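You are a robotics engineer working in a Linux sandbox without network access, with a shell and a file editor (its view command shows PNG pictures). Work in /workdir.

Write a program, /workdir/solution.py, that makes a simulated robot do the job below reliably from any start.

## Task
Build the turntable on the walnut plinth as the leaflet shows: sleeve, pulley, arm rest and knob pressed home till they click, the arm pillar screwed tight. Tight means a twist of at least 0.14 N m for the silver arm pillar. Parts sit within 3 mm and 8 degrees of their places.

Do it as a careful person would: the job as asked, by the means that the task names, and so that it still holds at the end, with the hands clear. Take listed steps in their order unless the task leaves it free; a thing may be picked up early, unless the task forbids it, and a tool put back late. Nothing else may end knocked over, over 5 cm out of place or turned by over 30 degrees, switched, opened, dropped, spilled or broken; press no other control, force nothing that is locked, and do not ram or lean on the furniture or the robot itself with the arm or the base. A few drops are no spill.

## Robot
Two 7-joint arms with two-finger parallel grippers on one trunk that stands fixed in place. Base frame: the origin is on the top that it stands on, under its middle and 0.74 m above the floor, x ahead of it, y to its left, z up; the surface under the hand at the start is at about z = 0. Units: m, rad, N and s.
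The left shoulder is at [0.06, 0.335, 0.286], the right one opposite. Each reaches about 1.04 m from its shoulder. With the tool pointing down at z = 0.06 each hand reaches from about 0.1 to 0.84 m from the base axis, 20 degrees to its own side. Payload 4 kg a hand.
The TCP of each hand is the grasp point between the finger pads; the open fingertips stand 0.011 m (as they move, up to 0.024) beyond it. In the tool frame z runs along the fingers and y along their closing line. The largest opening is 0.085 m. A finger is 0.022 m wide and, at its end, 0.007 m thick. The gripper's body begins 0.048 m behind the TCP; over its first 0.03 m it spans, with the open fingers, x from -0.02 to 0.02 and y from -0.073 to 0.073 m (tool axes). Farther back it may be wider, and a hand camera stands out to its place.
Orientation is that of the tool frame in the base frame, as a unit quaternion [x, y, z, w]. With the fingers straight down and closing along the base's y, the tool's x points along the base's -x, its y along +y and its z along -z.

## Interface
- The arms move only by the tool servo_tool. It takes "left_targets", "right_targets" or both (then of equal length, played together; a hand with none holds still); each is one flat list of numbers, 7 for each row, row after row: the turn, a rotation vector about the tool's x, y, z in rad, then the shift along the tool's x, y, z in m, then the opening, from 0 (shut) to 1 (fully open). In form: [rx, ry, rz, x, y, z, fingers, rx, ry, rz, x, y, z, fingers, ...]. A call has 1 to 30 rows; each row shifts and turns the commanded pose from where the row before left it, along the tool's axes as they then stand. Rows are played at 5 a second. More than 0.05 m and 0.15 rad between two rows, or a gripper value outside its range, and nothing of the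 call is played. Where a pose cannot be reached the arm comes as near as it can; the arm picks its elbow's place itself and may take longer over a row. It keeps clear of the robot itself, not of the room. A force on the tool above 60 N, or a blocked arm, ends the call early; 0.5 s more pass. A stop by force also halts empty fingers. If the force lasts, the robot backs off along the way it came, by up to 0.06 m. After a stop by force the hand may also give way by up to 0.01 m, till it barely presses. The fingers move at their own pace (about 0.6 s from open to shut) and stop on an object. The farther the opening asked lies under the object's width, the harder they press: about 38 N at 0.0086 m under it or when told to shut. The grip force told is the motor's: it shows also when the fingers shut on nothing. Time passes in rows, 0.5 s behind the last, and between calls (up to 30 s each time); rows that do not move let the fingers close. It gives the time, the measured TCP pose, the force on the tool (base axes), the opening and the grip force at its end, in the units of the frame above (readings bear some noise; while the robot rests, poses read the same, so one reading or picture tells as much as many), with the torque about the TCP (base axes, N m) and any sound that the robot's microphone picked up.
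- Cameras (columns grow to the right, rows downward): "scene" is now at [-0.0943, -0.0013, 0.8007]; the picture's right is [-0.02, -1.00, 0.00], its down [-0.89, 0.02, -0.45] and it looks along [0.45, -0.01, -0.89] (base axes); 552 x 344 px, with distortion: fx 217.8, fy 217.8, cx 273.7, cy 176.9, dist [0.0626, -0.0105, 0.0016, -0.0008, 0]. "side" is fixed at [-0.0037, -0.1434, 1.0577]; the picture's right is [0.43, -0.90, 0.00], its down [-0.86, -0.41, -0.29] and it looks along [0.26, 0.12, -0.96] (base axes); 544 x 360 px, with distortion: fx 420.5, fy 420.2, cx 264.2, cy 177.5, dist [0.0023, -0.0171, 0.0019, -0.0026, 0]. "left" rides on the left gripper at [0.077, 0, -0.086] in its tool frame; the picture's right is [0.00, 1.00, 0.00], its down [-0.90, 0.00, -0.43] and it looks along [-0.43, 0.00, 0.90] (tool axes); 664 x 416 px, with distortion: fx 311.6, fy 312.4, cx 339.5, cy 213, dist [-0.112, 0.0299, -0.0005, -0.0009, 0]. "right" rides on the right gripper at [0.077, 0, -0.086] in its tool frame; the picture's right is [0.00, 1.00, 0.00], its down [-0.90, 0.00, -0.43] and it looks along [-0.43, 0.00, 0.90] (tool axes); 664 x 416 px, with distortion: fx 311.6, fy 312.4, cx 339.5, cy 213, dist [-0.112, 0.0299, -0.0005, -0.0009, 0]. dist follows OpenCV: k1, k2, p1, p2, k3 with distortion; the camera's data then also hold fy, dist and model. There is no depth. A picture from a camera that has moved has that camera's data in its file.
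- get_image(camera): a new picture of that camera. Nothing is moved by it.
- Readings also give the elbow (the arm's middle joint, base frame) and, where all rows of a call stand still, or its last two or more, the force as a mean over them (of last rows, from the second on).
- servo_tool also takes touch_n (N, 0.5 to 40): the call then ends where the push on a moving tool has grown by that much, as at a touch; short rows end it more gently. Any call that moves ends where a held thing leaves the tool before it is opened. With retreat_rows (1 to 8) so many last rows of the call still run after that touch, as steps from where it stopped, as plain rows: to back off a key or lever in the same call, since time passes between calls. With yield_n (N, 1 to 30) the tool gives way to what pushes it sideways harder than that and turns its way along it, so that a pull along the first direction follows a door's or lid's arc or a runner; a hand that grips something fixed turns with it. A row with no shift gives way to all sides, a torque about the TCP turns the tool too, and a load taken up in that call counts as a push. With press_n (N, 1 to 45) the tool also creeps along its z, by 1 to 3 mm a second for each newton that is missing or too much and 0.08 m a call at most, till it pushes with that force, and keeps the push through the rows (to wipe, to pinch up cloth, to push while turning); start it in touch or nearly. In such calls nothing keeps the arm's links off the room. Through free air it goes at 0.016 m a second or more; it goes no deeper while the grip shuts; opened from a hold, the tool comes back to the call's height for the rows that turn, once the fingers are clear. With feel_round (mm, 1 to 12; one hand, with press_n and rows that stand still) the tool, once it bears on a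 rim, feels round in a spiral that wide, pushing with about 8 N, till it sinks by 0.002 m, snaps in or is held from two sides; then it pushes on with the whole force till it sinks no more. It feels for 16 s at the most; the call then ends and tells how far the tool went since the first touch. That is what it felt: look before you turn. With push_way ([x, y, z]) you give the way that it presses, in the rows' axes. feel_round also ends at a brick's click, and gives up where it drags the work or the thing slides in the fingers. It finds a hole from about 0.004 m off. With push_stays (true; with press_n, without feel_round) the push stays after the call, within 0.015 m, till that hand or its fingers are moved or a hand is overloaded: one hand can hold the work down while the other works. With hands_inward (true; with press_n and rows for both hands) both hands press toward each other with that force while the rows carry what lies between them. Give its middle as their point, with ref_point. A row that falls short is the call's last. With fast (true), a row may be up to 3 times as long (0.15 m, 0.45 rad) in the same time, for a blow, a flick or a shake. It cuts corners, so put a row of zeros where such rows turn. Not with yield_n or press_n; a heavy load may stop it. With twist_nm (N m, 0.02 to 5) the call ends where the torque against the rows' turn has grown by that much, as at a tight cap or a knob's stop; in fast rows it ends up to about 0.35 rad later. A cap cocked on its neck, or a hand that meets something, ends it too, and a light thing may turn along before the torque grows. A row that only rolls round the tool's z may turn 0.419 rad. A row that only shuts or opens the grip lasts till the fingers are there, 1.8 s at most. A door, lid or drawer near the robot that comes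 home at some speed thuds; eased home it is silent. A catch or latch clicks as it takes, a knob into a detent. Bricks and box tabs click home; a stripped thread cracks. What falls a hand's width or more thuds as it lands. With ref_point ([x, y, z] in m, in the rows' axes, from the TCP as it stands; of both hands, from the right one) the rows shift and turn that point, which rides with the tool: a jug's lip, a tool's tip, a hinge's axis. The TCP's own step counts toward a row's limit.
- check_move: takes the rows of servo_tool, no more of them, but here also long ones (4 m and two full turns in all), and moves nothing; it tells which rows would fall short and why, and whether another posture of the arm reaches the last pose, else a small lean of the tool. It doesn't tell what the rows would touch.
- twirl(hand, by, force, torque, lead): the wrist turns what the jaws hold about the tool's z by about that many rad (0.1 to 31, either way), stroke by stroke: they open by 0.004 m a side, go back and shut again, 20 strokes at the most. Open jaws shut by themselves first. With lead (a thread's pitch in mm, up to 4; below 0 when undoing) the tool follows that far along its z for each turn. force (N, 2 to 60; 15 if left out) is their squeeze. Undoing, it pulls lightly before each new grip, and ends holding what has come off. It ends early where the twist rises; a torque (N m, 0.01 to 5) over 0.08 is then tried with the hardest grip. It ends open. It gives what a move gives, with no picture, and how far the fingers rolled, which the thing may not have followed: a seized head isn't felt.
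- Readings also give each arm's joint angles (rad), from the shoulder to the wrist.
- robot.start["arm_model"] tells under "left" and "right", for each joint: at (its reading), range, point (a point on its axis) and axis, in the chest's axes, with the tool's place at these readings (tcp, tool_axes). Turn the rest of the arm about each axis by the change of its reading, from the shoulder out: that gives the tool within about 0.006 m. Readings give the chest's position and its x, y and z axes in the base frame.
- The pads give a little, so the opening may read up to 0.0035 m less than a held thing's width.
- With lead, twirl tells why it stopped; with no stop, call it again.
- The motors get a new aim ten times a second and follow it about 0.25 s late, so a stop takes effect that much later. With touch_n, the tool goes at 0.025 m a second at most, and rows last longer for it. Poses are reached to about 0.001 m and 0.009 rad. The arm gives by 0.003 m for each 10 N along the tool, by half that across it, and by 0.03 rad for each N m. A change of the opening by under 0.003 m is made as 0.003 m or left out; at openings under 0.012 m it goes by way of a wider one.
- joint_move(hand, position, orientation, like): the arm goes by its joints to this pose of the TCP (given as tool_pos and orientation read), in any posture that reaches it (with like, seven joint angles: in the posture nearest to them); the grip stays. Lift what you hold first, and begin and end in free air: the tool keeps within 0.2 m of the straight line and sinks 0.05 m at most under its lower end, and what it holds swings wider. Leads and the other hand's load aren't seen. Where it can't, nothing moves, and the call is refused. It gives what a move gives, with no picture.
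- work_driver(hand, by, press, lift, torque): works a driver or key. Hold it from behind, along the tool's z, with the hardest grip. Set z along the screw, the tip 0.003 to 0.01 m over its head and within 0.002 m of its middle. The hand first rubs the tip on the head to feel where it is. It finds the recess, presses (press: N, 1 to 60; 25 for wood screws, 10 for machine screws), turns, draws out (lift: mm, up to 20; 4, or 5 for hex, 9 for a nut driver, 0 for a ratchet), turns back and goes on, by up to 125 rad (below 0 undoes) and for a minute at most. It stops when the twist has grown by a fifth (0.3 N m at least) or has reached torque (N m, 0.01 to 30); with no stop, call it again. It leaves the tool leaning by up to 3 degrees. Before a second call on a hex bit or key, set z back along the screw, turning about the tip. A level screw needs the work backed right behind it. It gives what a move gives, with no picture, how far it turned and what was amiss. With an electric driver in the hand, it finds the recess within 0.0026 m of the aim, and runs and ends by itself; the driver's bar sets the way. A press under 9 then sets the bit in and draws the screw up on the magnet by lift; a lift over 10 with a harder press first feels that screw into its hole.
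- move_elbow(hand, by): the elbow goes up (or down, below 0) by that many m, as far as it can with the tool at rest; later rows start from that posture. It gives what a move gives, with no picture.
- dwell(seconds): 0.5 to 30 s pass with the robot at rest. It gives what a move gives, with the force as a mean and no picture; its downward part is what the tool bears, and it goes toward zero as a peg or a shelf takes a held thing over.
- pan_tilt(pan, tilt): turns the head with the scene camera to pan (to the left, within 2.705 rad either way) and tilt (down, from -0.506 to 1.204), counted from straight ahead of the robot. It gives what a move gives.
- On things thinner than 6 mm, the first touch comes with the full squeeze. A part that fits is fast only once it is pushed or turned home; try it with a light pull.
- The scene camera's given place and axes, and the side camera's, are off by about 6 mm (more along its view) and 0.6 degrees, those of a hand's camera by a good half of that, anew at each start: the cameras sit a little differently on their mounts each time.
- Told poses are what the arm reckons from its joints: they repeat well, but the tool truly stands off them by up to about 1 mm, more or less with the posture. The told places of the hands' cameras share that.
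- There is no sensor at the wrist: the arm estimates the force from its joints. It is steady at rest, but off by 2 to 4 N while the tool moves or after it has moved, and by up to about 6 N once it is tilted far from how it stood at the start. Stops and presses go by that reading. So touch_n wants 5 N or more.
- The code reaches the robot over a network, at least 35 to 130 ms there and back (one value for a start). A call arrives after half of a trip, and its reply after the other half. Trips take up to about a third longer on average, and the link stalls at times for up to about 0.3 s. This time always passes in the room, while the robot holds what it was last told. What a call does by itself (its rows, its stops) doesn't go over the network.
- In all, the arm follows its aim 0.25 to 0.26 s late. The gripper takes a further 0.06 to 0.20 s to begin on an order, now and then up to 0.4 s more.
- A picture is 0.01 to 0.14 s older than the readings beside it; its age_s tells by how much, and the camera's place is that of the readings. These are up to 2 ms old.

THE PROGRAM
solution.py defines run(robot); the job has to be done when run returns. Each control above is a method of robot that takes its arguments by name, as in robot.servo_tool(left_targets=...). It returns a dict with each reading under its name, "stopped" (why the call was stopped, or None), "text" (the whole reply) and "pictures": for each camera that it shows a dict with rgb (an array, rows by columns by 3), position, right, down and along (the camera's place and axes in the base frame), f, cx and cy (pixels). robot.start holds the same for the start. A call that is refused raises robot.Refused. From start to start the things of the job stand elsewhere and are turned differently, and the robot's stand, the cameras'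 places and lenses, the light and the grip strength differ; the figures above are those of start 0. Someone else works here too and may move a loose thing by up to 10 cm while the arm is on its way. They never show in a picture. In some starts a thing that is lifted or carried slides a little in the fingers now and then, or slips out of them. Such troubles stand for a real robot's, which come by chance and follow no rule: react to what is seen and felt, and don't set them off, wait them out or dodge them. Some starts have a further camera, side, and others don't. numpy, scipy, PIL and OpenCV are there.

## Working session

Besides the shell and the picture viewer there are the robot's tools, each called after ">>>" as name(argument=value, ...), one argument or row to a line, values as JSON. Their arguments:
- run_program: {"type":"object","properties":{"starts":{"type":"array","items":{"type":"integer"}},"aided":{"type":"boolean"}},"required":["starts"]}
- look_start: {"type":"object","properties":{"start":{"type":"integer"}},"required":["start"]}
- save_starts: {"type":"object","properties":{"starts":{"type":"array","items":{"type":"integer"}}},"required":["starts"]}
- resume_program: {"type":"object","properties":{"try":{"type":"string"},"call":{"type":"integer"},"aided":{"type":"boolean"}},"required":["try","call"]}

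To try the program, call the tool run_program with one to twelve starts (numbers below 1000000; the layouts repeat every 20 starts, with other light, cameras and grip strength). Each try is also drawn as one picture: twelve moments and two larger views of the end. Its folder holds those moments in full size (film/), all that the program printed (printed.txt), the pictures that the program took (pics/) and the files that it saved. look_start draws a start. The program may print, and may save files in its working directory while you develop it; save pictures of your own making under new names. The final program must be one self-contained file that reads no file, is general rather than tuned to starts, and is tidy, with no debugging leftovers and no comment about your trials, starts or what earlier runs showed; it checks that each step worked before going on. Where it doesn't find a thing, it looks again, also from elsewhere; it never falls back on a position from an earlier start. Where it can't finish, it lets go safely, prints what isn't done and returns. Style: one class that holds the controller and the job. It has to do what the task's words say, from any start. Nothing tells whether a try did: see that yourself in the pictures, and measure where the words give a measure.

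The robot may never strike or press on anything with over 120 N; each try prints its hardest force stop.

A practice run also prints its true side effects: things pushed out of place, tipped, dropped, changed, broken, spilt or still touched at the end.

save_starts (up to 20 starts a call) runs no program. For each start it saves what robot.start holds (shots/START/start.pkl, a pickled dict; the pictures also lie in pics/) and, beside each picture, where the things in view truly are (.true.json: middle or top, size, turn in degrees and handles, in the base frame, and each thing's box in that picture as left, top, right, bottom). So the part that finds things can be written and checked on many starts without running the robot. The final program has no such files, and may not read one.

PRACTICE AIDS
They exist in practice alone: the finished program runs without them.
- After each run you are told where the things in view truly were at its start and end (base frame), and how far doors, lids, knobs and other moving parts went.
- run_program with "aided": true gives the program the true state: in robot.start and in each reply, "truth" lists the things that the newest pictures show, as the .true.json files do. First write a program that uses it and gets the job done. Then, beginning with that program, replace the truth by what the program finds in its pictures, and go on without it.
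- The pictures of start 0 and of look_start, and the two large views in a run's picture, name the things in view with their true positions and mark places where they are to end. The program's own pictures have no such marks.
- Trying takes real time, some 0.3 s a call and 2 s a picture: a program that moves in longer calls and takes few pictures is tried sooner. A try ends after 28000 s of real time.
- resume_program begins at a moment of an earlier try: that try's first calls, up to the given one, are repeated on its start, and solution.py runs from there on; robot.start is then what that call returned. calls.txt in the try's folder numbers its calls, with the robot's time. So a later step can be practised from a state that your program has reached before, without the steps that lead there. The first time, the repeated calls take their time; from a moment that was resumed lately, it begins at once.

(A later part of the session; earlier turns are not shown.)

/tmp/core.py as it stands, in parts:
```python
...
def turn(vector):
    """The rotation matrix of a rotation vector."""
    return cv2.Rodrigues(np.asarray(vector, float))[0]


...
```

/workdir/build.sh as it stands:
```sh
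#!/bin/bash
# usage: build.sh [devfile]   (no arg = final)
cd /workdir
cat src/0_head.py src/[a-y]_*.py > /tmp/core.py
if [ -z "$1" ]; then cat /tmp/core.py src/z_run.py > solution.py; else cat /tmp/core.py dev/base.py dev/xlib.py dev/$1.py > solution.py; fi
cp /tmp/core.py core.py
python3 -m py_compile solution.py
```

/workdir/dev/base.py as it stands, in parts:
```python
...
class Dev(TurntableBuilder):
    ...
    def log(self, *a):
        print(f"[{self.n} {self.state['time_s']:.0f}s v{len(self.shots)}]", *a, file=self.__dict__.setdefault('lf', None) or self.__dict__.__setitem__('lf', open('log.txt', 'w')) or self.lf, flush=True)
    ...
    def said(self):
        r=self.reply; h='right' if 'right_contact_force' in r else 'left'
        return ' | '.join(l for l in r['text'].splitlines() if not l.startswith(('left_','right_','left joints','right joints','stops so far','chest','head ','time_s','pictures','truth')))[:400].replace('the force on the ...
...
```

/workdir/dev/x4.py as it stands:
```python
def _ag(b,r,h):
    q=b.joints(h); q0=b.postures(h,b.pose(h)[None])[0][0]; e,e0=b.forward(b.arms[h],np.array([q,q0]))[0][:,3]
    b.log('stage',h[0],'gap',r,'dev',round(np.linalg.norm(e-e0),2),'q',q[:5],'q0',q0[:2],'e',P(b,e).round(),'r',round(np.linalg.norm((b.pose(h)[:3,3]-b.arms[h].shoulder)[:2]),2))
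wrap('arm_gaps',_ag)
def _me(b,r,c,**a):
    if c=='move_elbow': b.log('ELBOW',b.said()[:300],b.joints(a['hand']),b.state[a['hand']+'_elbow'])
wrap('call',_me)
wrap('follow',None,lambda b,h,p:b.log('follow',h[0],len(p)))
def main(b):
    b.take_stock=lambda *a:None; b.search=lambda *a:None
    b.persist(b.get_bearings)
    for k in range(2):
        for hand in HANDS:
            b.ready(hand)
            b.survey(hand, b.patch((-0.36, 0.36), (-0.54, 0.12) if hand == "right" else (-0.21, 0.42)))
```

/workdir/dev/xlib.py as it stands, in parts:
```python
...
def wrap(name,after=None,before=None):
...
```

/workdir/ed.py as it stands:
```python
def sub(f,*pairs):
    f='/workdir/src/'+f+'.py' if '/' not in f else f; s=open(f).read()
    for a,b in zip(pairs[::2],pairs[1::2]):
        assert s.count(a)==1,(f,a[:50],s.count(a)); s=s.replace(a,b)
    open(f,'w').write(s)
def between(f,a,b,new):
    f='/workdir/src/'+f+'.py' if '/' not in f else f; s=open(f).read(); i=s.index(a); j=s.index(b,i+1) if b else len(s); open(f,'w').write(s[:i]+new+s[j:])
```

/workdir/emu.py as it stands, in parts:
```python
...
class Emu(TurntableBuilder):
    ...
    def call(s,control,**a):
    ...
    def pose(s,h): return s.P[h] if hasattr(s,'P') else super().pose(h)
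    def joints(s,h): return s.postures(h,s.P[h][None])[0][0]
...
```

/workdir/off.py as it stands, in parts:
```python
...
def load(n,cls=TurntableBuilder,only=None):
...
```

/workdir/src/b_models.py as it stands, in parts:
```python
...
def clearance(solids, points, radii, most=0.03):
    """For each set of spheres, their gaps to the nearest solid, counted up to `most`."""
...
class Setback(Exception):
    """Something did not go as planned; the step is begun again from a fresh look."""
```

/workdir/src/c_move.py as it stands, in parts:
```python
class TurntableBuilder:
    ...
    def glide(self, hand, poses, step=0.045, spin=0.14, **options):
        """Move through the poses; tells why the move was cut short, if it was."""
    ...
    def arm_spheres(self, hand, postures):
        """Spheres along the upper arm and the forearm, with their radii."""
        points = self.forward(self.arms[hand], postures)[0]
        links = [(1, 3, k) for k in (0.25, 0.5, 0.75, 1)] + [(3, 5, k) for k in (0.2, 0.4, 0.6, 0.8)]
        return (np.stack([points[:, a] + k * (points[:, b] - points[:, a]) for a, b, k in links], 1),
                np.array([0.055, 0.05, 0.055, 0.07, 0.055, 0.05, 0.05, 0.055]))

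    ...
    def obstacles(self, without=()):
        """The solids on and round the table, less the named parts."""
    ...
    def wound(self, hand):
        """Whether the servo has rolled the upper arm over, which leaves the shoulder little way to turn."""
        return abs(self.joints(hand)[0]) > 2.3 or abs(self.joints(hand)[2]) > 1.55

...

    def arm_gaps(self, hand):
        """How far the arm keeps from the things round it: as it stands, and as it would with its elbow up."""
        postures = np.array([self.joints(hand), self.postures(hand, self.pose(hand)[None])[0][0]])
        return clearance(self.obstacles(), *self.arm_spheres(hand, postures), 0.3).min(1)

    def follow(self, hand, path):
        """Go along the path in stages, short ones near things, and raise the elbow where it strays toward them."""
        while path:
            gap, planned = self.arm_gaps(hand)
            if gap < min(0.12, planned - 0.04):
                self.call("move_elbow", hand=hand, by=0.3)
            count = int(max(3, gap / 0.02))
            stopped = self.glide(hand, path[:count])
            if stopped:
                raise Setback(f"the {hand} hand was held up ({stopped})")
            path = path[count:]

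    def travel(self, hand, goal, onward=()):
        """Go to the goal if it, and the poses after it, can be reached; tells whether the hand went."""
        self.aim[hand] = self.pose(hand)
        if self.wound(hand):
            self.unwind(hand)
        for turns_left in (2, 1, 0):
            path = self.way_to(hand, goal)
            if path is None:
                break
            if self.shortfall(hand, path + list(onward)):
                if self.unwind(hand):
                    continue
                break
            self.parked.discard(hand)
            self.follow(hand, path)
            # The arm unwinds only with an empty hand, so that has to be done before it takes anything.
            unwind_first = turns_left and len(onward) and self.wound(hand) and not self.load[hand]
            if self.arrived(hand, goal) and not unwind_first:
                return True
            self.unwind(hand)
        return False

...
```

>>> run_program(
  starts=[117,22,18,16],
)

```text
start 117: the program ran to its end; ended at 359 s after 262 calls; force stops 0; side effects: none; picture: runs/038_start117/film.png
truly, at the start (base frame, m): walnut plinth middle [0.347, 0.03, 0.042], turned -90.0 degrees; rubber idler wheel middle [0.394, -0.351, 0.015], turned 10.0 degrees; brass counterweight middle [0.124, -0.128, 0.006], turned 92.0 degrees; yellow singles adapter middle [0.496, -0.384, 0.005], turned 96.0 degrees; black record weight middle [0.117, -0.415, 0.014], turned -89.0 degrees; cream drive hub middle [0.501, -0.281, 0.037], turned 119.0 degrees; spoked platter middle [0.335, 0.33, 0.022], turned -90.0 degrees; tonearm middle [0.349, -0.165, 0.033], turned -90.0 degrees; brass bearing sleeve middle [0.181, -0.211, 0.014], turned 85.0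 degrees; brass motor pulley middle [0.4, -0.405, 0.012], turned 9.0 degrees; black arm rest middle [0.361, -0.292, 0.017], turned -50.0 degrees; teal speed knob middle [0.208, -0.154, 0.018], turned 149.0 degrees; silver arm pillar middle [0.3, -0.29, 0.033], turned -90.0 degrees; turntable leaflet middle [0.607, 0.02, 0.133], turned -87.0 degrees; yellow t-shirt middle [0.384, -0.5, 0.035], its own corners (two of the hem, then the upper outer ends) [[0.303, -0.495, 0.002], [0.379, -0.477, 0.001], [0.4, -0.598, 0.001], [0.323, -0.427, 0.003]], the middle of its top edge [0.476, -0.553, 0.002], 17% lying open; turntable project board middle [0.335, 0.03, 0.017], turned -90.0 degrees
truly, at the end (base frame, m): walnut plinth middle [0.347, 0.03, 0.042], turned -90.0 degrees; rubber idler wheel middle [0.394, -0.351, 0.015], turned 10.0 degrees; brass counterweight middle [0.124, -0.128, 0.006], turned 92.0 degrees; yellow singles adapter middle [0.496, -0.384, 0.005], turned 96.0 degrees; black record weight middle [0.117, -0.415, 0.014], turned -89.0 degrees; cream drive hub middle [0.501, -0.281, 0.037], turned 119.0 degrees; spoked platter middle [0.335, 0.33, 0.022], turned -90.0 degrees; tonearm middle [0.349, -0.165, 0.033], turned -90.0 degrees; brass bearing sleeve middle [0.181, -0.211, 0.014], turned 85.0 degrees; brass motor pulley middle [0.4, -0.405, 0.012], turned 9.0 degrees; black arm rest middle [0.361, -0.292, 0.017], turned -50.0 degrees; teal speed knob middle [0.208, -0.154, 0.018], turned 149.0 degrees; silver arm pillar middle [0.3, -0.29, 0.033], turned -90.0 degrees; turntable project board middle [0.335, 0.03, 0.017], turned -90.0 degrees; yellow t-shirt middle [0.384, -0.5, 0.035], its own corners (two of the hem, then the upper outer ends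) [[0.303, -0.495, 0.002], [0.379, -0.477, 0.001], [0.4, -0.598, 0.001], [0.323, -0.427, 0.003]], the middle of its top edge [0.476, -0.553, 0.002], 17% lying open
truly, parts that move: filament printer start key slides from 0 (shut) to 3 (open) mm: -0 at the start, -0 to -0 on the way, -0 at the end; filament dryer power switch slides from 0 (shut) to 14 (open) mm: 0 at the start, 0 to 0 on the way, 0 at the end; filament printer power switch slides from 0 (shut) to 14 (open) mm: 0 at the start, 0 to 0 on the way, 0 at the end; filament printer bed slides from 0 (shut) to 130 (open) mm: 0 at the start, 0 to 0 on the way, 0 at the end

start 22: the program ran to its end; ended at 356 s after 256 calls; force stops 0; side effects: none; picture: runs/038_start22/film.png
truly, at the start (base frame, m): walnut plinth middle [0.347, 0.23, 0.042], turned -90.0 degrees; rubber idler wheel middle [0.212, -0.107, 0.015], turned -16.0 degrees; brass counterweight middle [0.217, 0.045, 0.015], turned 160.0 degrees; yellow singles adapter middle [0.107, -0.243, 0.005], turned -23.0 degrees; black record weight middle [0.538, -0.052, 0.014], turned 115.0 degrees; cream drive hub middle [0.501, -0.141, 0.037], turned 171.0 degrees; spoked platter middle [0.335, 0.53, 0.022], turned -90.0 degrees; tonearm middle [0.349, 0.035, 0.033], turned -90.0 degrees; brass bearing sleeve middle [0.233, -0.071, 0.021], turned -42.0 degrees; brass motor pulley middle [0.203, -0.163, 0.017], turned 61.0 degrees; black arm rest middle [0.171, -0.152, 0.008], turned -168.0 degrees; teal speed knob middle [0.05, 0.09, 0.009], turned 166.0 degrees; silver arm pillar middle [0.3, -0.09, 0.033], turned -90.0 degrees; turntable leaflet middle [0.59, 0.219, 0.133], turned -90.0 degrees; turntable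 project board middle [0.335, 0.23, 0.017], turned -90.0 degrees; yellow t-shirt middle [0.384, -0.3, 0.035], its own corners (two of the hem, then the upper outer ends) [[0.303, -0.295, 0.002], [0.379, -0.277, 0.001], [0.4, -0.398, 0.001], [0.323, -0.227, 0.003]], the middle of its top edge [0.476, -0.353, 0.002], 17% lying open
truly, at the end (base frame, m): walnut plinth middle [0.347, 0.23, 0.042], turned -90.0 degrees; rubber idler wheel middle [0.212, -0.107, 0.015], turned -16.0 degrees; brass counterweight middle [0.217, 0.045, 0.015], turned 160.0 degrees; yellow singles adapter middle [0.107, -0.243, 0.005], turned -23.0 degrees; black record weight middle [0.538, -0.052, 0.014], turned 115.0 degrees; cream drive hub middle [0.501, -0.141, 0.037], turned 171.0 degrees; spoked platter middle [0.335, 0.53, 0.022], turned -90.0 degrees; tonearm middle [0.349, 0.035, 0.033], turned -90.0 degrees; brass bearing sleeve middle [0.233, -0.071, 0.021], turned -42.0 degrees; brass motor pulley middle [0.203, -0.163, 0.017], turned 61.0 degrees; black arm rest middle [0.171, -0.152, 0.008], turned -168.0 degrees; teal speed knob middle [0.05, 0.09, 0.009], turned 166.0 degrees; silver arm pillar middle [0.3, -0.09, 0.033], turned -90.0 degrees; yellow t-shirt middle [0.384, -0.3, 0.035], its own corners (two of the hem, then the upper outer ends) [[0.303, -0.295, 0.002], [0.379, -0.277, 0.001], [0.4, -0.398, 0.001], [0.323, -0.227, 0.003]], the middle of its top edge [0.476, -0.353, 0.002], 17% lying open; green shorts middle [0.364, 0.764, 0.033], its own corners (two of the hem, then the upper outer ends) [[0.354, 0.718, 0.001], [0.484, 0.727, 0.001], [0.483, 0.832, 0.006], [0.334, 0.857, 0.002]], the middle of its top edge [0.44, 0.784, 0.001], 18% lying open; turntable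 project board middle [0.335, 0.23, 0.017], turned -90.0 degrees
truly, parts that move: filament printer bed slides from 0 (shut) to 130 (open) mm: 0 at the start, 0 to 0 on the way, 0 at the end; filament dryer power switch slides from 0 (shut) to 14 (open) mm: 0 at the start, 0 to 0 on the way, 0 at the end; filament printer start key slides from 0 (shut) to 3 (open) mm: -0 at the start, -0 to -0 on the way, -0 at the end; filament printer power switch slides from 0 (shut) to 14 (open) mm: 0 at the start, 0 to 0 on the way, 0 at the end

start 18: the program ran to its end; ended at 306 s after 232 calls; force stops 0; side effects: none; picture: runs/038_start18/film.png
truly, at the start (base frame, m): walnut plinth middle [0.347, 0.13, 0.042], turned -90.0 degrees; rubber idler wheel middle [0.192, -0.352, 0.006], turned -77.0 degrees; brass counterweight middle [0.204, 0.006, 0.015], turned -26.0 degrees; yellow singles adapter middle [0.471, -0.095, 0.014], turned 58.0 degrees; black record weight middle [0.291, -0.274, 0.023], turned 161.0 degrees; cream drive hub middle [0.503, -0.211, 0.037], turned -173.0 degrees; spoked platter middle [0.335, 0.43, 0.022], turned -90.0 degrees; tonearm middle [0.349, -0.065, 0.033], turned -90.0 degrees; brass bearing sleeve middle [0.17, -0.048, 0.014], turned 83.0 degrees; brass motor pulley middle [0.386, -0.212, 0.017], turned 1.0 degrees; black arm rest middle [0.158, -0.257, 0.008], turned 12.0 degrees; teal speed knob middle [0.106, -0.082, 0.009], turned 144.0 degrees; silver arm pillar middle [0.3, -0.19, 0.033], turned -90.0 degrees; turntable leaflet middle [0.616, 0.114, 0.133], turned -90.0 degrees; turntable project board middle [0.335, 0.13, 0.017], turned -90.0 degrees; yellow t-shirt middle [0.384, -0.4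, 0.035], its own corners (two of the hem, then the upper outer ends) [[0.303, -0.395, 0.002], [0.379, -0.377, 0.001], [0.4, -0.498, 0.001], [0.323, -0.327, 0.003]], the middle of its top edge [0.476, -0.453, 0.002], 17% lying open
truly, at the end (base frame, m): walnut plinth middle [0.347, 0.13, 0.042], turned -90.0 degrees; rubber idler wheel middle [0.192, -0.352, 0.006], turned -77.0 degrees; brass counterweight middle [0.204, 0.006, 0.015], turned -26.0 degrees; yellow singles adapter middle [0.471, -0.095, 0.014], turned 58.0 degrees; black record weight middle [0.291, -0.274, 0.023], turned 161.0 degrees; cream drive hub middle [0.503, -0.211, 0.037], turned -173.0 degrees; spoked platter middle [0.335, 0.43, 0.022], turned -90.0 degrees; tonearm middle [0.349, -0.065, 0.033], turned -90.0 degrees; brass bearing sleeve middle [0.17, -0.048, 0.014], turned 83.0 degrees; brass motor pulley middle [0.386, -0.212, 0.017], turned 1.0 degrees; black arm rest middle [0.158, -0.257, 0.008], turned 12.0 degrees; teal speed knob middle [0.106, -0.082, 0.009], turned 144.0 degrees; silver arm pillar middle [0.3, -0.19, 0.033], turned -90.0 degrees; yellow t-shirt middle [0.384, -0.4, 0.035], its own corners (two of the hem, then the upper outer ends) [[0.303, -0.395, 0.002], [0.379, -0.377, 0.001], [0.4, -0.498, 0.001], [0.323, -0.327, 0.003]], the middle of its top edge [0.476, -0.453, 0.002], 17% lying open; turntable project board middle [0.335, 0.13, 0.017], turned -90.0 degrees
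truly, parts that move: filament printer start key slides from 0 (shut) to 3 (open) mm: -0 at the start, -0 to -0 on the way, -0 at the end; filament printer bed slides from 0 (shut) to 130 (open) mm: 0 at the start, 0 to 0 on the way, 0 at the end; filament printer power switch slides from 0 (shut) to 14 (open) mm: 0 at the start, 0 to 0 on the way, 0 at the end

start 16: the program ran to its end; ended at 308 s after 236 calls; force stops 0; side effects: none; picture: runs/038_start16/film.png
truly, at the start (base frame, m): walnut plinth middle [0.347, -0.27, 0.042], turned -90.0 degrees; rubber idler wheel middle [0.191, -0.731, 0.006], turned -131.0 degrees; brass counterweight middle [0.344, -0.526, 0.015], turned -148.0 degrees; yellow singles adapter middle [0.029, -0.555, 0.005], turned 97.0 degrees; black record weight middle [0.442, -0.653, 0.023], turned 88.0 degrees; cream drive hub middle [0.466, -0.545, 0.038], turned -33.0 degrees; spoked platter middle [0.335, 0.03, 0.022], turned -90.0 degrees; tonearm middle [0.349, -0.465, 0.033], turned -90.0 degrees; brass bearing sleeve middle [0.131, -0.237, 0.014], turned -177.0 degrees; brass motor pulley middle [0.51, -0.566, 0.008], turned 32.0 degrees; black arm rest middle [0.232, -0.584, 0.017], turned -89.0 degrees; teal speed knob middle [0.051, -0.435, 0.009], turned -65.0 degrees; silver arm pillar middle [0.3, -0.59, 0.033], turned -90.0 degrees; yellow t-shirt middle [0.384, -0.8, 0.035], its own corners (two of the hem, then the upper outer ends) [[0.303, -0.795, 0.002], [0.379, -0.777, 0.001], [0.4, -0.898, 0.001], [0.323, -0.727, 0.003]], the middle of its top edge [0.476, -0.853, 0.002], 17% lying open; turntable project board middle [0.335, -0.27, 0.017], turned -90.0 degrees; turntable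 leaflet middle [0.599, -0.287, 0.133], turned -87.0 degrees
truly, at the end (base frame, m): walnut plinth middle [0.347, -0.27, 0.042], turned -90.0 degrees; rubber idler wheel middle [0.191, -0.731, 0.006], turned -131.0 degrees; brass counterweight middle [0.344, -0.526, 0.015], turned -148.0 degrees; yellow singles adapter middle [0.029, -0.555, 0.005], turned 97.0 degrees; black record weight middle [0.442, -0.653, 0.023], turned 88.0 degrees; cream drive hub middle [0.466, -0.545, 0.038], turned -33.0 degrees; spoked platter middle [0.335, 0.03, 0.022], turned -90.0 degrees; tonearm middle [0.349, -0.465, 0.033], turned -90.0 degrees; brass bearing sleeve middle [0.131, -0.237, 0.014], turned -177.0 degrees; brass motor pulley middle [0.51, -0.566, 0.008], turned 32.0 degrees; black arm rest middle [0.232, -0.584, 0.017], turned -89.0 degrees; teal speed knob middle [0.051, -0.435, 0.009], turned -65.0 degrees; silver arm pillar middle [0.3, -0.59, 0.033], turned -90.0 degrees; turntable project board middle [0.335, -0.27, 0.017], turned -90.0 degrees; green shorts middle [0.364, 0.264, 0.033], its own corners (two of the hem, then the upper outer ends) [[0.354, 0.218, 0.001], [0.484, 0.227, 0.001], [0.483, 0.332, 0.006], [0.334, 0.357, 0.002]], the middle of its top edge [0.44, 0.284, 0.001], 18% lying open
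truly, parts that move: filament printer start key slides from 0 (shut) to 3 (open) mm: -0 at the start, -0 to -0 on the way, -0 at the end; filament printer power switch slides from 0 (shut) to 14 (open) mm: 0 at the start, 0 to 0 on the way, 0 at the end; filament printer bed slides from 0 (shut) to 130 (open) mm: 0 at the start, 0 to 0 on the way, 0 at the end
```

```bash
cd /workdir && cp final_v1.py solution.py; for s in 117 22 18 16; do echo == $s; f=runs/038_start$s/log.txt; grep -c stage $f; grep -E "ELBOW|unwind|REPORT|NOTE|Trace" $f | cut -c1-220; grep stage $f | awk '{for(i=1;i<=NF;i++) if($i=="dev" && $(i+1)>0.16) print}' | cut -c1-170 | head -20; done; sed -n '/follow r/,$p' runs/038_start117/log.txt | sed -n 1,30p | cut -c1-170
```

```text
== 117
112
[49 63s v12] ELBOW right hand out of reach, approached as far as the arm can: row 1 [ 0.56 -0.19  1.66  2.14  0.05  1.06  0.38] [0.006, -0.379, 0.6999]
[107 140s v25] unwind True [ 0.95  0.5  -0.52  1.65 -0.04  1.14  1.92] [ 1.26  0.41 -0.07  1.61 -0.26  1.26  2.11]
[108 140s v25] unwind False [ 1.26  0.41 -0.07  1.61 -0.26  1.26  2.11] [ 1.26  0.41 -0.07  1.61 -0.26  1.26  2.11]
[115 166s v25] unwind True [ 0.11  0.03  1.89  2.17 -0.03  0.98  0.09] [-1.41 -0.01  0.28  2.11  0.01  1.05 -0.01]
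[149 206s v34] unwind True [-0.14  0.87 -1.7   2.02  0.94  1.08 -0.19] [ 0.78  0.14 -0.04  1.99 -0.3   0.84  1.05]
[156 223s v34] unwind True [-0.24  0.24  1.74  2.17 -0.28  1.03  0.42] [-1.29 -0.02  0.43  2.11 -0.    1.05  0.01]
[170 242s v38] unwind True [-2.01  0.35 -2.1   2.39  0.05  0.77  1.02] [-0.15 -0.24  0.01  2.34 -0.35  0.98  1.5 ]
[259 355s v60] unwind True [-1.79  0.39 -1.96  2.36  0.12  0.82  1.1 ] [-0.17 -0.19 -0.01  2.31 -0.35  1.02  1.68]
[46 55s v12] stage r gap [0.2  0.21] dev 0.22 q [ 0.1  -0.52  1.03  2.25  0.46] q0 [-1.44 -0.14] e [-494. -386.  653.] r 0.21
[47 58s v12] stage r gap [0.14 0.16] dev 0.34 q [ 0.64 -0.83  1.11  2.18  0.64] q0 [-1.32 -0.03] e [-533. -547.  573.] r 0.24
[48 60s v12] stage r gap [0.06 0.14] dev 0.41 q [ 0.93 -1.07  1.06  2.13  0.75] q0 [-1.22  0.05] e [-503. -656.  493.] r 0.26
[51 66s v12] stage r gap [0.09 0.12] dev 0.21 q [ 0.92 -0.58  1.57  2.08  0.38] q0 [-1.11  0.15] e [-419. -544.  640.] r 0.28
[52 68s v12] stage r gap [0.07 0.11] dev 0.26 q [ 1.04 -0.75  1.51  2.05  0.51] q0 [-1.06  0.2 ] e [-425. -607.  597.] r 0.29
[55 68s v13] stage r gap [0.07 0.11] dev 0.27 q [ 1.06 -0.79  1.49  2.05  0.53] q0 [-1.05  0.21] e [-420. -621.  588.] r 0.3
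[56 73s v13] stage r gap [0.08 0.1 ] dev 0.24 q [ 0.93 -0.68  1.54  2.07  0.47] q0 [-1.13  0.18] e [-432. -576.  616.] r 0.29
[57 74s v13] stage r gap [0.09 0.1 ] dev 0.21 q [ 0.8  -0.58  1.59  2.09  0.41] q0 [-1.22  0.16] e [-435. -530.  641.] r 0.29
[145 196s v33] stage r gap [0.3 0.3] dev 0.19 q [ 0.06  0.56 -1.34  1.99  0.5 ] q0 [0.99 0.21] e [ -67. -357.  644.] r 0.33
== 22
115
[60 77s v13] unwind True [ 0.01  0.05  1.81  2.18 -0.06  0.97  0.14] [-1.57 -0.01  0.14  2.1  -0.    1.05  0.01]
[167 230s v40] unwind True [-2.46 -1.04 -1.68  0.99 -1.07  1.77 -0.88] [ 0.25  0.72 -0.    1.01  0.    1.41 -1.46]
[210 293s v49] unwind False [-1.29 -0.78 -2.01  1.29 -0.69  1.48 -0.86] [-1.29 -0.78 -2.01  1.29 -0.69  1.48 -0.86]
[216 307s v50] unwind True [-1.89 -0.94 -1.63  1.59 -0.65  1.45 -1.37] [ 0.53  0.44 -0.01  1.57  0.25  1.32 -2.27]
[2 0s v0] stage l gap [0.29 0.3 ] dev 0.27 q [ 2.11 -0.74  1.28  1.63  0.71] q0 [-0.03  0.13] e [-137.  338.  600.] r 0.37
[3 4s v0] stage l gap [0.3 0.3] dev 0.2 q [ 1.32 -0.54  1.44  1.83  0.54] q0 [-0.64  0.09] e [-329.  308.  651.] r 0.34
[162 211s v39] stage l gap [0.3 0.3] dev 0.27 q [ 0.46 -0.61 -0.77  2.3  -0.42] q0 [ 1.96 -0.29] e [-503.  213.  629.] r 0.16
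[163 216s v39] stage l gap [0.3 0.3] dev 0.21 q [-1.39 -0.61 -1.57  1.28 -0.62] q0 [0.99 0.25] e [-343. -140.  628.] r 0.42
[206 287s v48] stage r gap [0.13 0.09] dev 0.21 q [ 0.12 -0.5  -0.69  2.32 -0.33] q0 [ 1.36 -0.31] e [-491. -593.  652.] r 0.15
[207 289s v48] stage r gap [0.22 0.18] dev 0.21 q [-0.71 -0.51 -1.49  1.83 -0.52] q0 [1.35 0.1 ] e [-455. -432.  649.] r 0.33
[211 293s v49] stage r gap [0.25 0.22] dev 0.18 q [-1.29 -0.78 -2.01  1.29 -0.69] q0 [1.34 0.56] e [-385. -278.  582.] r 0.52
[212 297s v49] stage r gap [0.25 0.18] dev 0.27 q [-1.84 -0.93 -1.64  1.56 -0.66] q0 [0.61 0.48] e [-208. -227.  531.] r 0.43
[251 347s v59] stage l gap [0.3 0.3] dev 0.2 q [ 0.18 -0.49 -0.66  2.33 -0.32] q0 [ 1.36 -0.32] e [-485.  142.  655.] r 0.15
[252 351s v59] stage l gap [0.3 0.3] dev 0.17 q [-0.96 -0.38 -1.03  2.25 -0.22] q0 [ 0.48 -0.15] e [-386.  -27.  675.] r 0.22
[253 355s v59] stage l gap [0.3 0.3] dev 0.23 q [-2.33 -0.52 -1.37  2.19 -0.39] q0 [-0.42  0.02] e [-146.  -64.  647.] r 0.29
== 18
99
[197 262s v50] unwind True [-0.18  0.74 -1.62  2.05  0.48  1.19  1.41] [ 0.76  0.12 -0.08  2.02 -0.24  1.2   2.34]
== 16
101
[104 146s v26] unwind True [ 2.21 -0.7   2.23  1.33  0.55  1.37 -3.  ] [-0.41  0.56  0.    1.31  0.01  1.28 -2.61]
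[97 130s v24] stage r gap [0.29 0.3 ] dev 0.37 q [ 0.35 -0.94  1.12  2.17  0.82] q0 [-1.7   0.02] e [-600. -184.  539.] r 0.27
[100 134s v25] stage r gap [0.3 0.3] dev 0.18 q [ 1.12 -0.45  1.29  2.31  0.85] q0 [-0.56 -0.03] e [-356. -224.  667.] r 0.3
[7 11s v0] follow r 11
[7 11s v0] stage r gap [0.3 0.3] dev 0.12 q [ 0.7   0.4   1.15  1.65 -0.38] q0 [-0.09  0.26] e [-137. -259.  671.] r 0.41
[10 14s v1] follow r 13
[10 14s v1] stage r gap [0.3 0.3] dev 0.07 q [ 1.51  0.29  0.74  1.6  -0.17] q0 [0.95 0.25] e [-257. -238.  687.] r 0.4
[13 17s v2] follow r 13
[13 17s v2] stage r gap [0.3 0.3] dev 0.04 q [1.41 0.47 0.32 1.74 0.  ] q0 [1.19 0.46] e [-236. -173.  660.] r 0.45
[16 21s v3] follow r 11
[16 21s v3] stage r gap [0.3 0.3] dev 0.01 q [ 0.98  0.5  -0.05  1.25  0.07] q0 [1.02 0.5 ] e [-156. -198.  655.] r 0.47
[20 27s v4] follow r 5
[20 27s v4] stage r gap [0.3 0.3] dev 0.03 q [ 0.4   0.29 -0.33  1.85 -0.06] q0 [0.66 0.27] e [-179. -319.  690.] r 0.36
[23 31s v5] follow r 19
[23 31s v5] stage r gap [0.26 0.26] dev 0.04 q [ 0.04  0.53 -0.28  1.54 -0.07] q0 [0.23 0.51] e [ -77. -356.  649.] r 0.42
[24 34s v5] stage r gap [0.25 0.25] dev 0.02 q [ 0.08  0.51  0.12  1.55 -0.25] q0 [0.01 0.51] e [ -82. -349.  652.] r 0.51
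[27 36s v6] follow r 3
[27 36s v6] stage r gap [0.25 0.25] dev 0.05 q [ 0.1   0.52  0.35  1.55 -0.41] q0 [-0.12  0.51] e [ -78. -343.  649.] r 0.57
[30 38s v7] follow r 16
[30 38s v7] stage r gap [0.18 0.18] dev 0.05 q [ 0.29  0.7   0.4   1.1  -0.25] q0 [0.1  0.68] e [ -27. -288.  607.] r 0.57
[31 41s v7] stage r gap [0.3 0.3] dev 0.05 q [ 0.98  0.53  0.4   1.38 -0.2 ] q0 [0.74 0.51] e [-164. -186.  648.] r 0.51
[34 43s v8] follow r 7
[34 43s v8] stage r gap [0.3 0.3] dev 0.04 q [ 1.52  0.37  0.33  1.64 -0.13] q0 [1.29 0.36] e [-276. -206.  678.] r 0.44
[37 45s v9] follow r 13
[37 45s v9] stage r gap [0.3 0.3] dev 0.02 q [ 1.81  0.13  0.38  1.96 -0.06] q0 [1.47 0.13] e [-297. -301.  702.] r 0.33
[40 48s v10] follow r 7
[40 48s v10] stage r gap [0.3 0.3] dev 0.05 q [1.38 0.14 0.99 2.17 0.08] q0 [0.5  0.11] e [-269. -298.  702.] r 0.22
[43 52s v11] follow r 13
[43 52s v11] stage r gap [0.3 0.3] dev 0.04 q [1.09 0.11 0.96 2.19 0.28] q0 [0.21 0.09] e [-259. -318.  703.] r 0.3
[46 55s v12] follow r 31
[46 55s v12] stage r gap [0.2  0.21] dev 0.22 q [ 0.1  -0.52  1.03  2.25  0.46] q0 [-1.44 -0.14] e [-494. -386.  653.] r 0.21
[47 58s v12] stage r gap [0.14 0.16] dev 0.34 q [ 0.64 -0.83  1.11  2.18  0.64] q0 [-1.32 -0.03] e [-533. -547.  573.] r 0.24
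[48 60s v12] stage r gap [0.06 0.14] dev 0.41 q [ 0.93 -1.07  1.06  2.13  0.75] q0 [-1.22  0.05] e [-503. -656.  493.] r 0.26
```

```bash
cd /workdir && python3 - <<'EOF'
from ed import *
between('c_move','    def arm_gaps(self, hand):','    def travel(self','''    def arm_gaps(self, hand):
        """The gaps between the arm's spheres and the things round it: as it stands, and with its elbow up."""
        postures = np.array([self.joints(hand), self.postures(hand, self.pose(hand)[None])[0][0]])
        return clearance(self.obstacles(), *self.arm_spheres(hand, postures), 0.3)

    def follow(self, hand, path):
        """Go along the path in stages, short ones near things, and raise the elbow where it strays toward them."""
        while path:
            gaps, planned = self.arm_gaps(hand)
            if (gaps < np.minimum(0.1, planned - 0.05)).any():
                with suppress(Setback):
                    self.call("move_elbow", hand=hand, by=0.3)
                self.aim[hand] = self.pose(hand)
            count = int(max(3, gaps.min() / 0.02))
            stopped = self.glide(hand, path[:count])
            if stopped:
                raise Setback(f"the {hand} hand was held up ({stopped})")
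            path = path[count:]

''')
sub('c_move','''        """Whether the servo has rolled the upper arm over, which leaves the shoulder little way to turn."""
        return abs(self.joints(hand)[0]) > 2.3 or abs(self.joints(hand)[2]) > 1.55''',
'''        """Whether the servo has rolled the upper arm over or tipped it back, so that the elbow swings wide."""
        swing, tip, roll = self.joints(hand)[:3]
        return abs(swing) > 2.3 or tip < -0.6 or abs(roll) > 1.55''')
sub('/workdir/dev/x4.py',"'gap',r,","'gap',r.min(1),")
s=open('/workdir/dev/xlib.py').read()
s=s.replace("def main(b):","""def _me(b,r,c,**a):
    if c=='move_elbow': b.log('NOTE ELBOW',b.load[a['hand']] and b.load[a['hand']].name,b.g0,b.said()[:100],b.joints(a['hand']),b.state[a['hand']+'_elbow'])
wrap('call',_me)
def _ag0(b,r,h):
    b.g0=r
    if r[0].min()<0.04: b.log('NEAR',h,r[0],r[1].min(),b.joints(h))
wrap('arm_gaps',_ag0)
def main(b):""")
open('/workdir/dev/xlib.py','w').write(s)
EOF
./build.sh a1; export OMP_NUM_THREADS=1 OPENBLAS_NUM_THREADS=1; (time python3 emu.py 3 2 6 > e0.txt 2>&1) 2>&1 | grep real & (python3 emu.py 18 19 16 > e1.txt 2>&1); wait; cat e0.txt e1.txt | cut -c1-250; cat an.sh
```

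```text
real	0m52.502s
3 T314 looks66 bad0 cpu18 
2 T381 looks69 bad0 cpu18 sleeve l7.4 put0 r3.2
6 T319 looks65 bad0 cpu17 
18 T358 looks69 bad0 cpu19 rest r10.0 put90 l5.0 l1.1 l1.1
19 T439 looks75 bad0 cpu20 pulley l12.0 put90 l5.8; hub l8.0 put124 r5.9; rest l9.1 put90 r5.4 r1.1 r1.1
16 T406 looks75 bad7 cpu25 sleeve l15.5 put90 l7.6 put0 r3.4; rest r9.1 put90 l5.5 r2.5 r2.1
#!/bin/bash
for d in /workdir/runs/$(printf %03d $1)_start${2:-*}; do echo "-- ${d##*/}"; grep -E "side view|REPORT|short|MOVED|NOTE|GONE|False|LOGERR|Error|feel|servo_tool|search" $d/log.txt | grep -v "heard: snap$\|unwind\|is built" | sed -E 's/ +/ /g; s/\[ /[/g; s/^\[[0-9]+ [0-9]+s /[/; s/row [0-9, ]+ \(/(/' | cut -c1-${W:-110}; done
```

```bash
cd /workdir && export OMP_NUM_THREADS=1 OPENBLAS_NUM_THREADS=1; (python3 emu.py 0 1 4 5 7 8 9 > e0.txt 2>&1) & (python3 emu.py 10 11 12 13 14 15 17 > e1.txt 2>&1); wait; cat e0.txt e1.txt | cut -c1-160
```

```text
0 T387 looks69 bad0 cpu18 rest l10.4 put90 r5.9 r1.1 r1.1
1 T400 looks66 bad0 cpu15 
4 T362 looks69 bad0 cpu16 rest r8.9 put90 r5.7 r1.1 r1.1
5 T359 looks66 bad0 cpu16 
7 T337 looks66 bad0 cpu17 
8 T391 looks69 bad0 cpu19 pulley l8.4 put90 r5.7
9 T399 looks72 bad0 cpu18 pulley r8.2 put90 r5.3; pillar l4.9 put0 l2.3
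10 T405 looks75 bad0 cpu24 pulley r9.2 put90 r5.3; sleeve l7.1 put0 l2.8; knob l6.9 put90 r4.8
11 T436 looks72 bad0 cpu17 pulley r10.2 put90 l5.8; rest r8.3 put90 l5.2 l1.1 l1.1
12 T364 looks69 bad0 cpu17 rest l8.9 put90 l5.4 l1.1 l1.1
13 T353 looks66 bad0 cpu17 
14 T403 looks72 bad0 cpu19 pillar r5.1 put0 r2.3; rest r9.0 put90 r5.0 r1.5 r1.4
15 T385 looks75 bad0 cpu21 pulley r11.6 put90 r5.3; hub r7.7 put44 r2.9; pillar r5.0 put0 r2.3
17 T379 looks66 bad0 cpu16 
```

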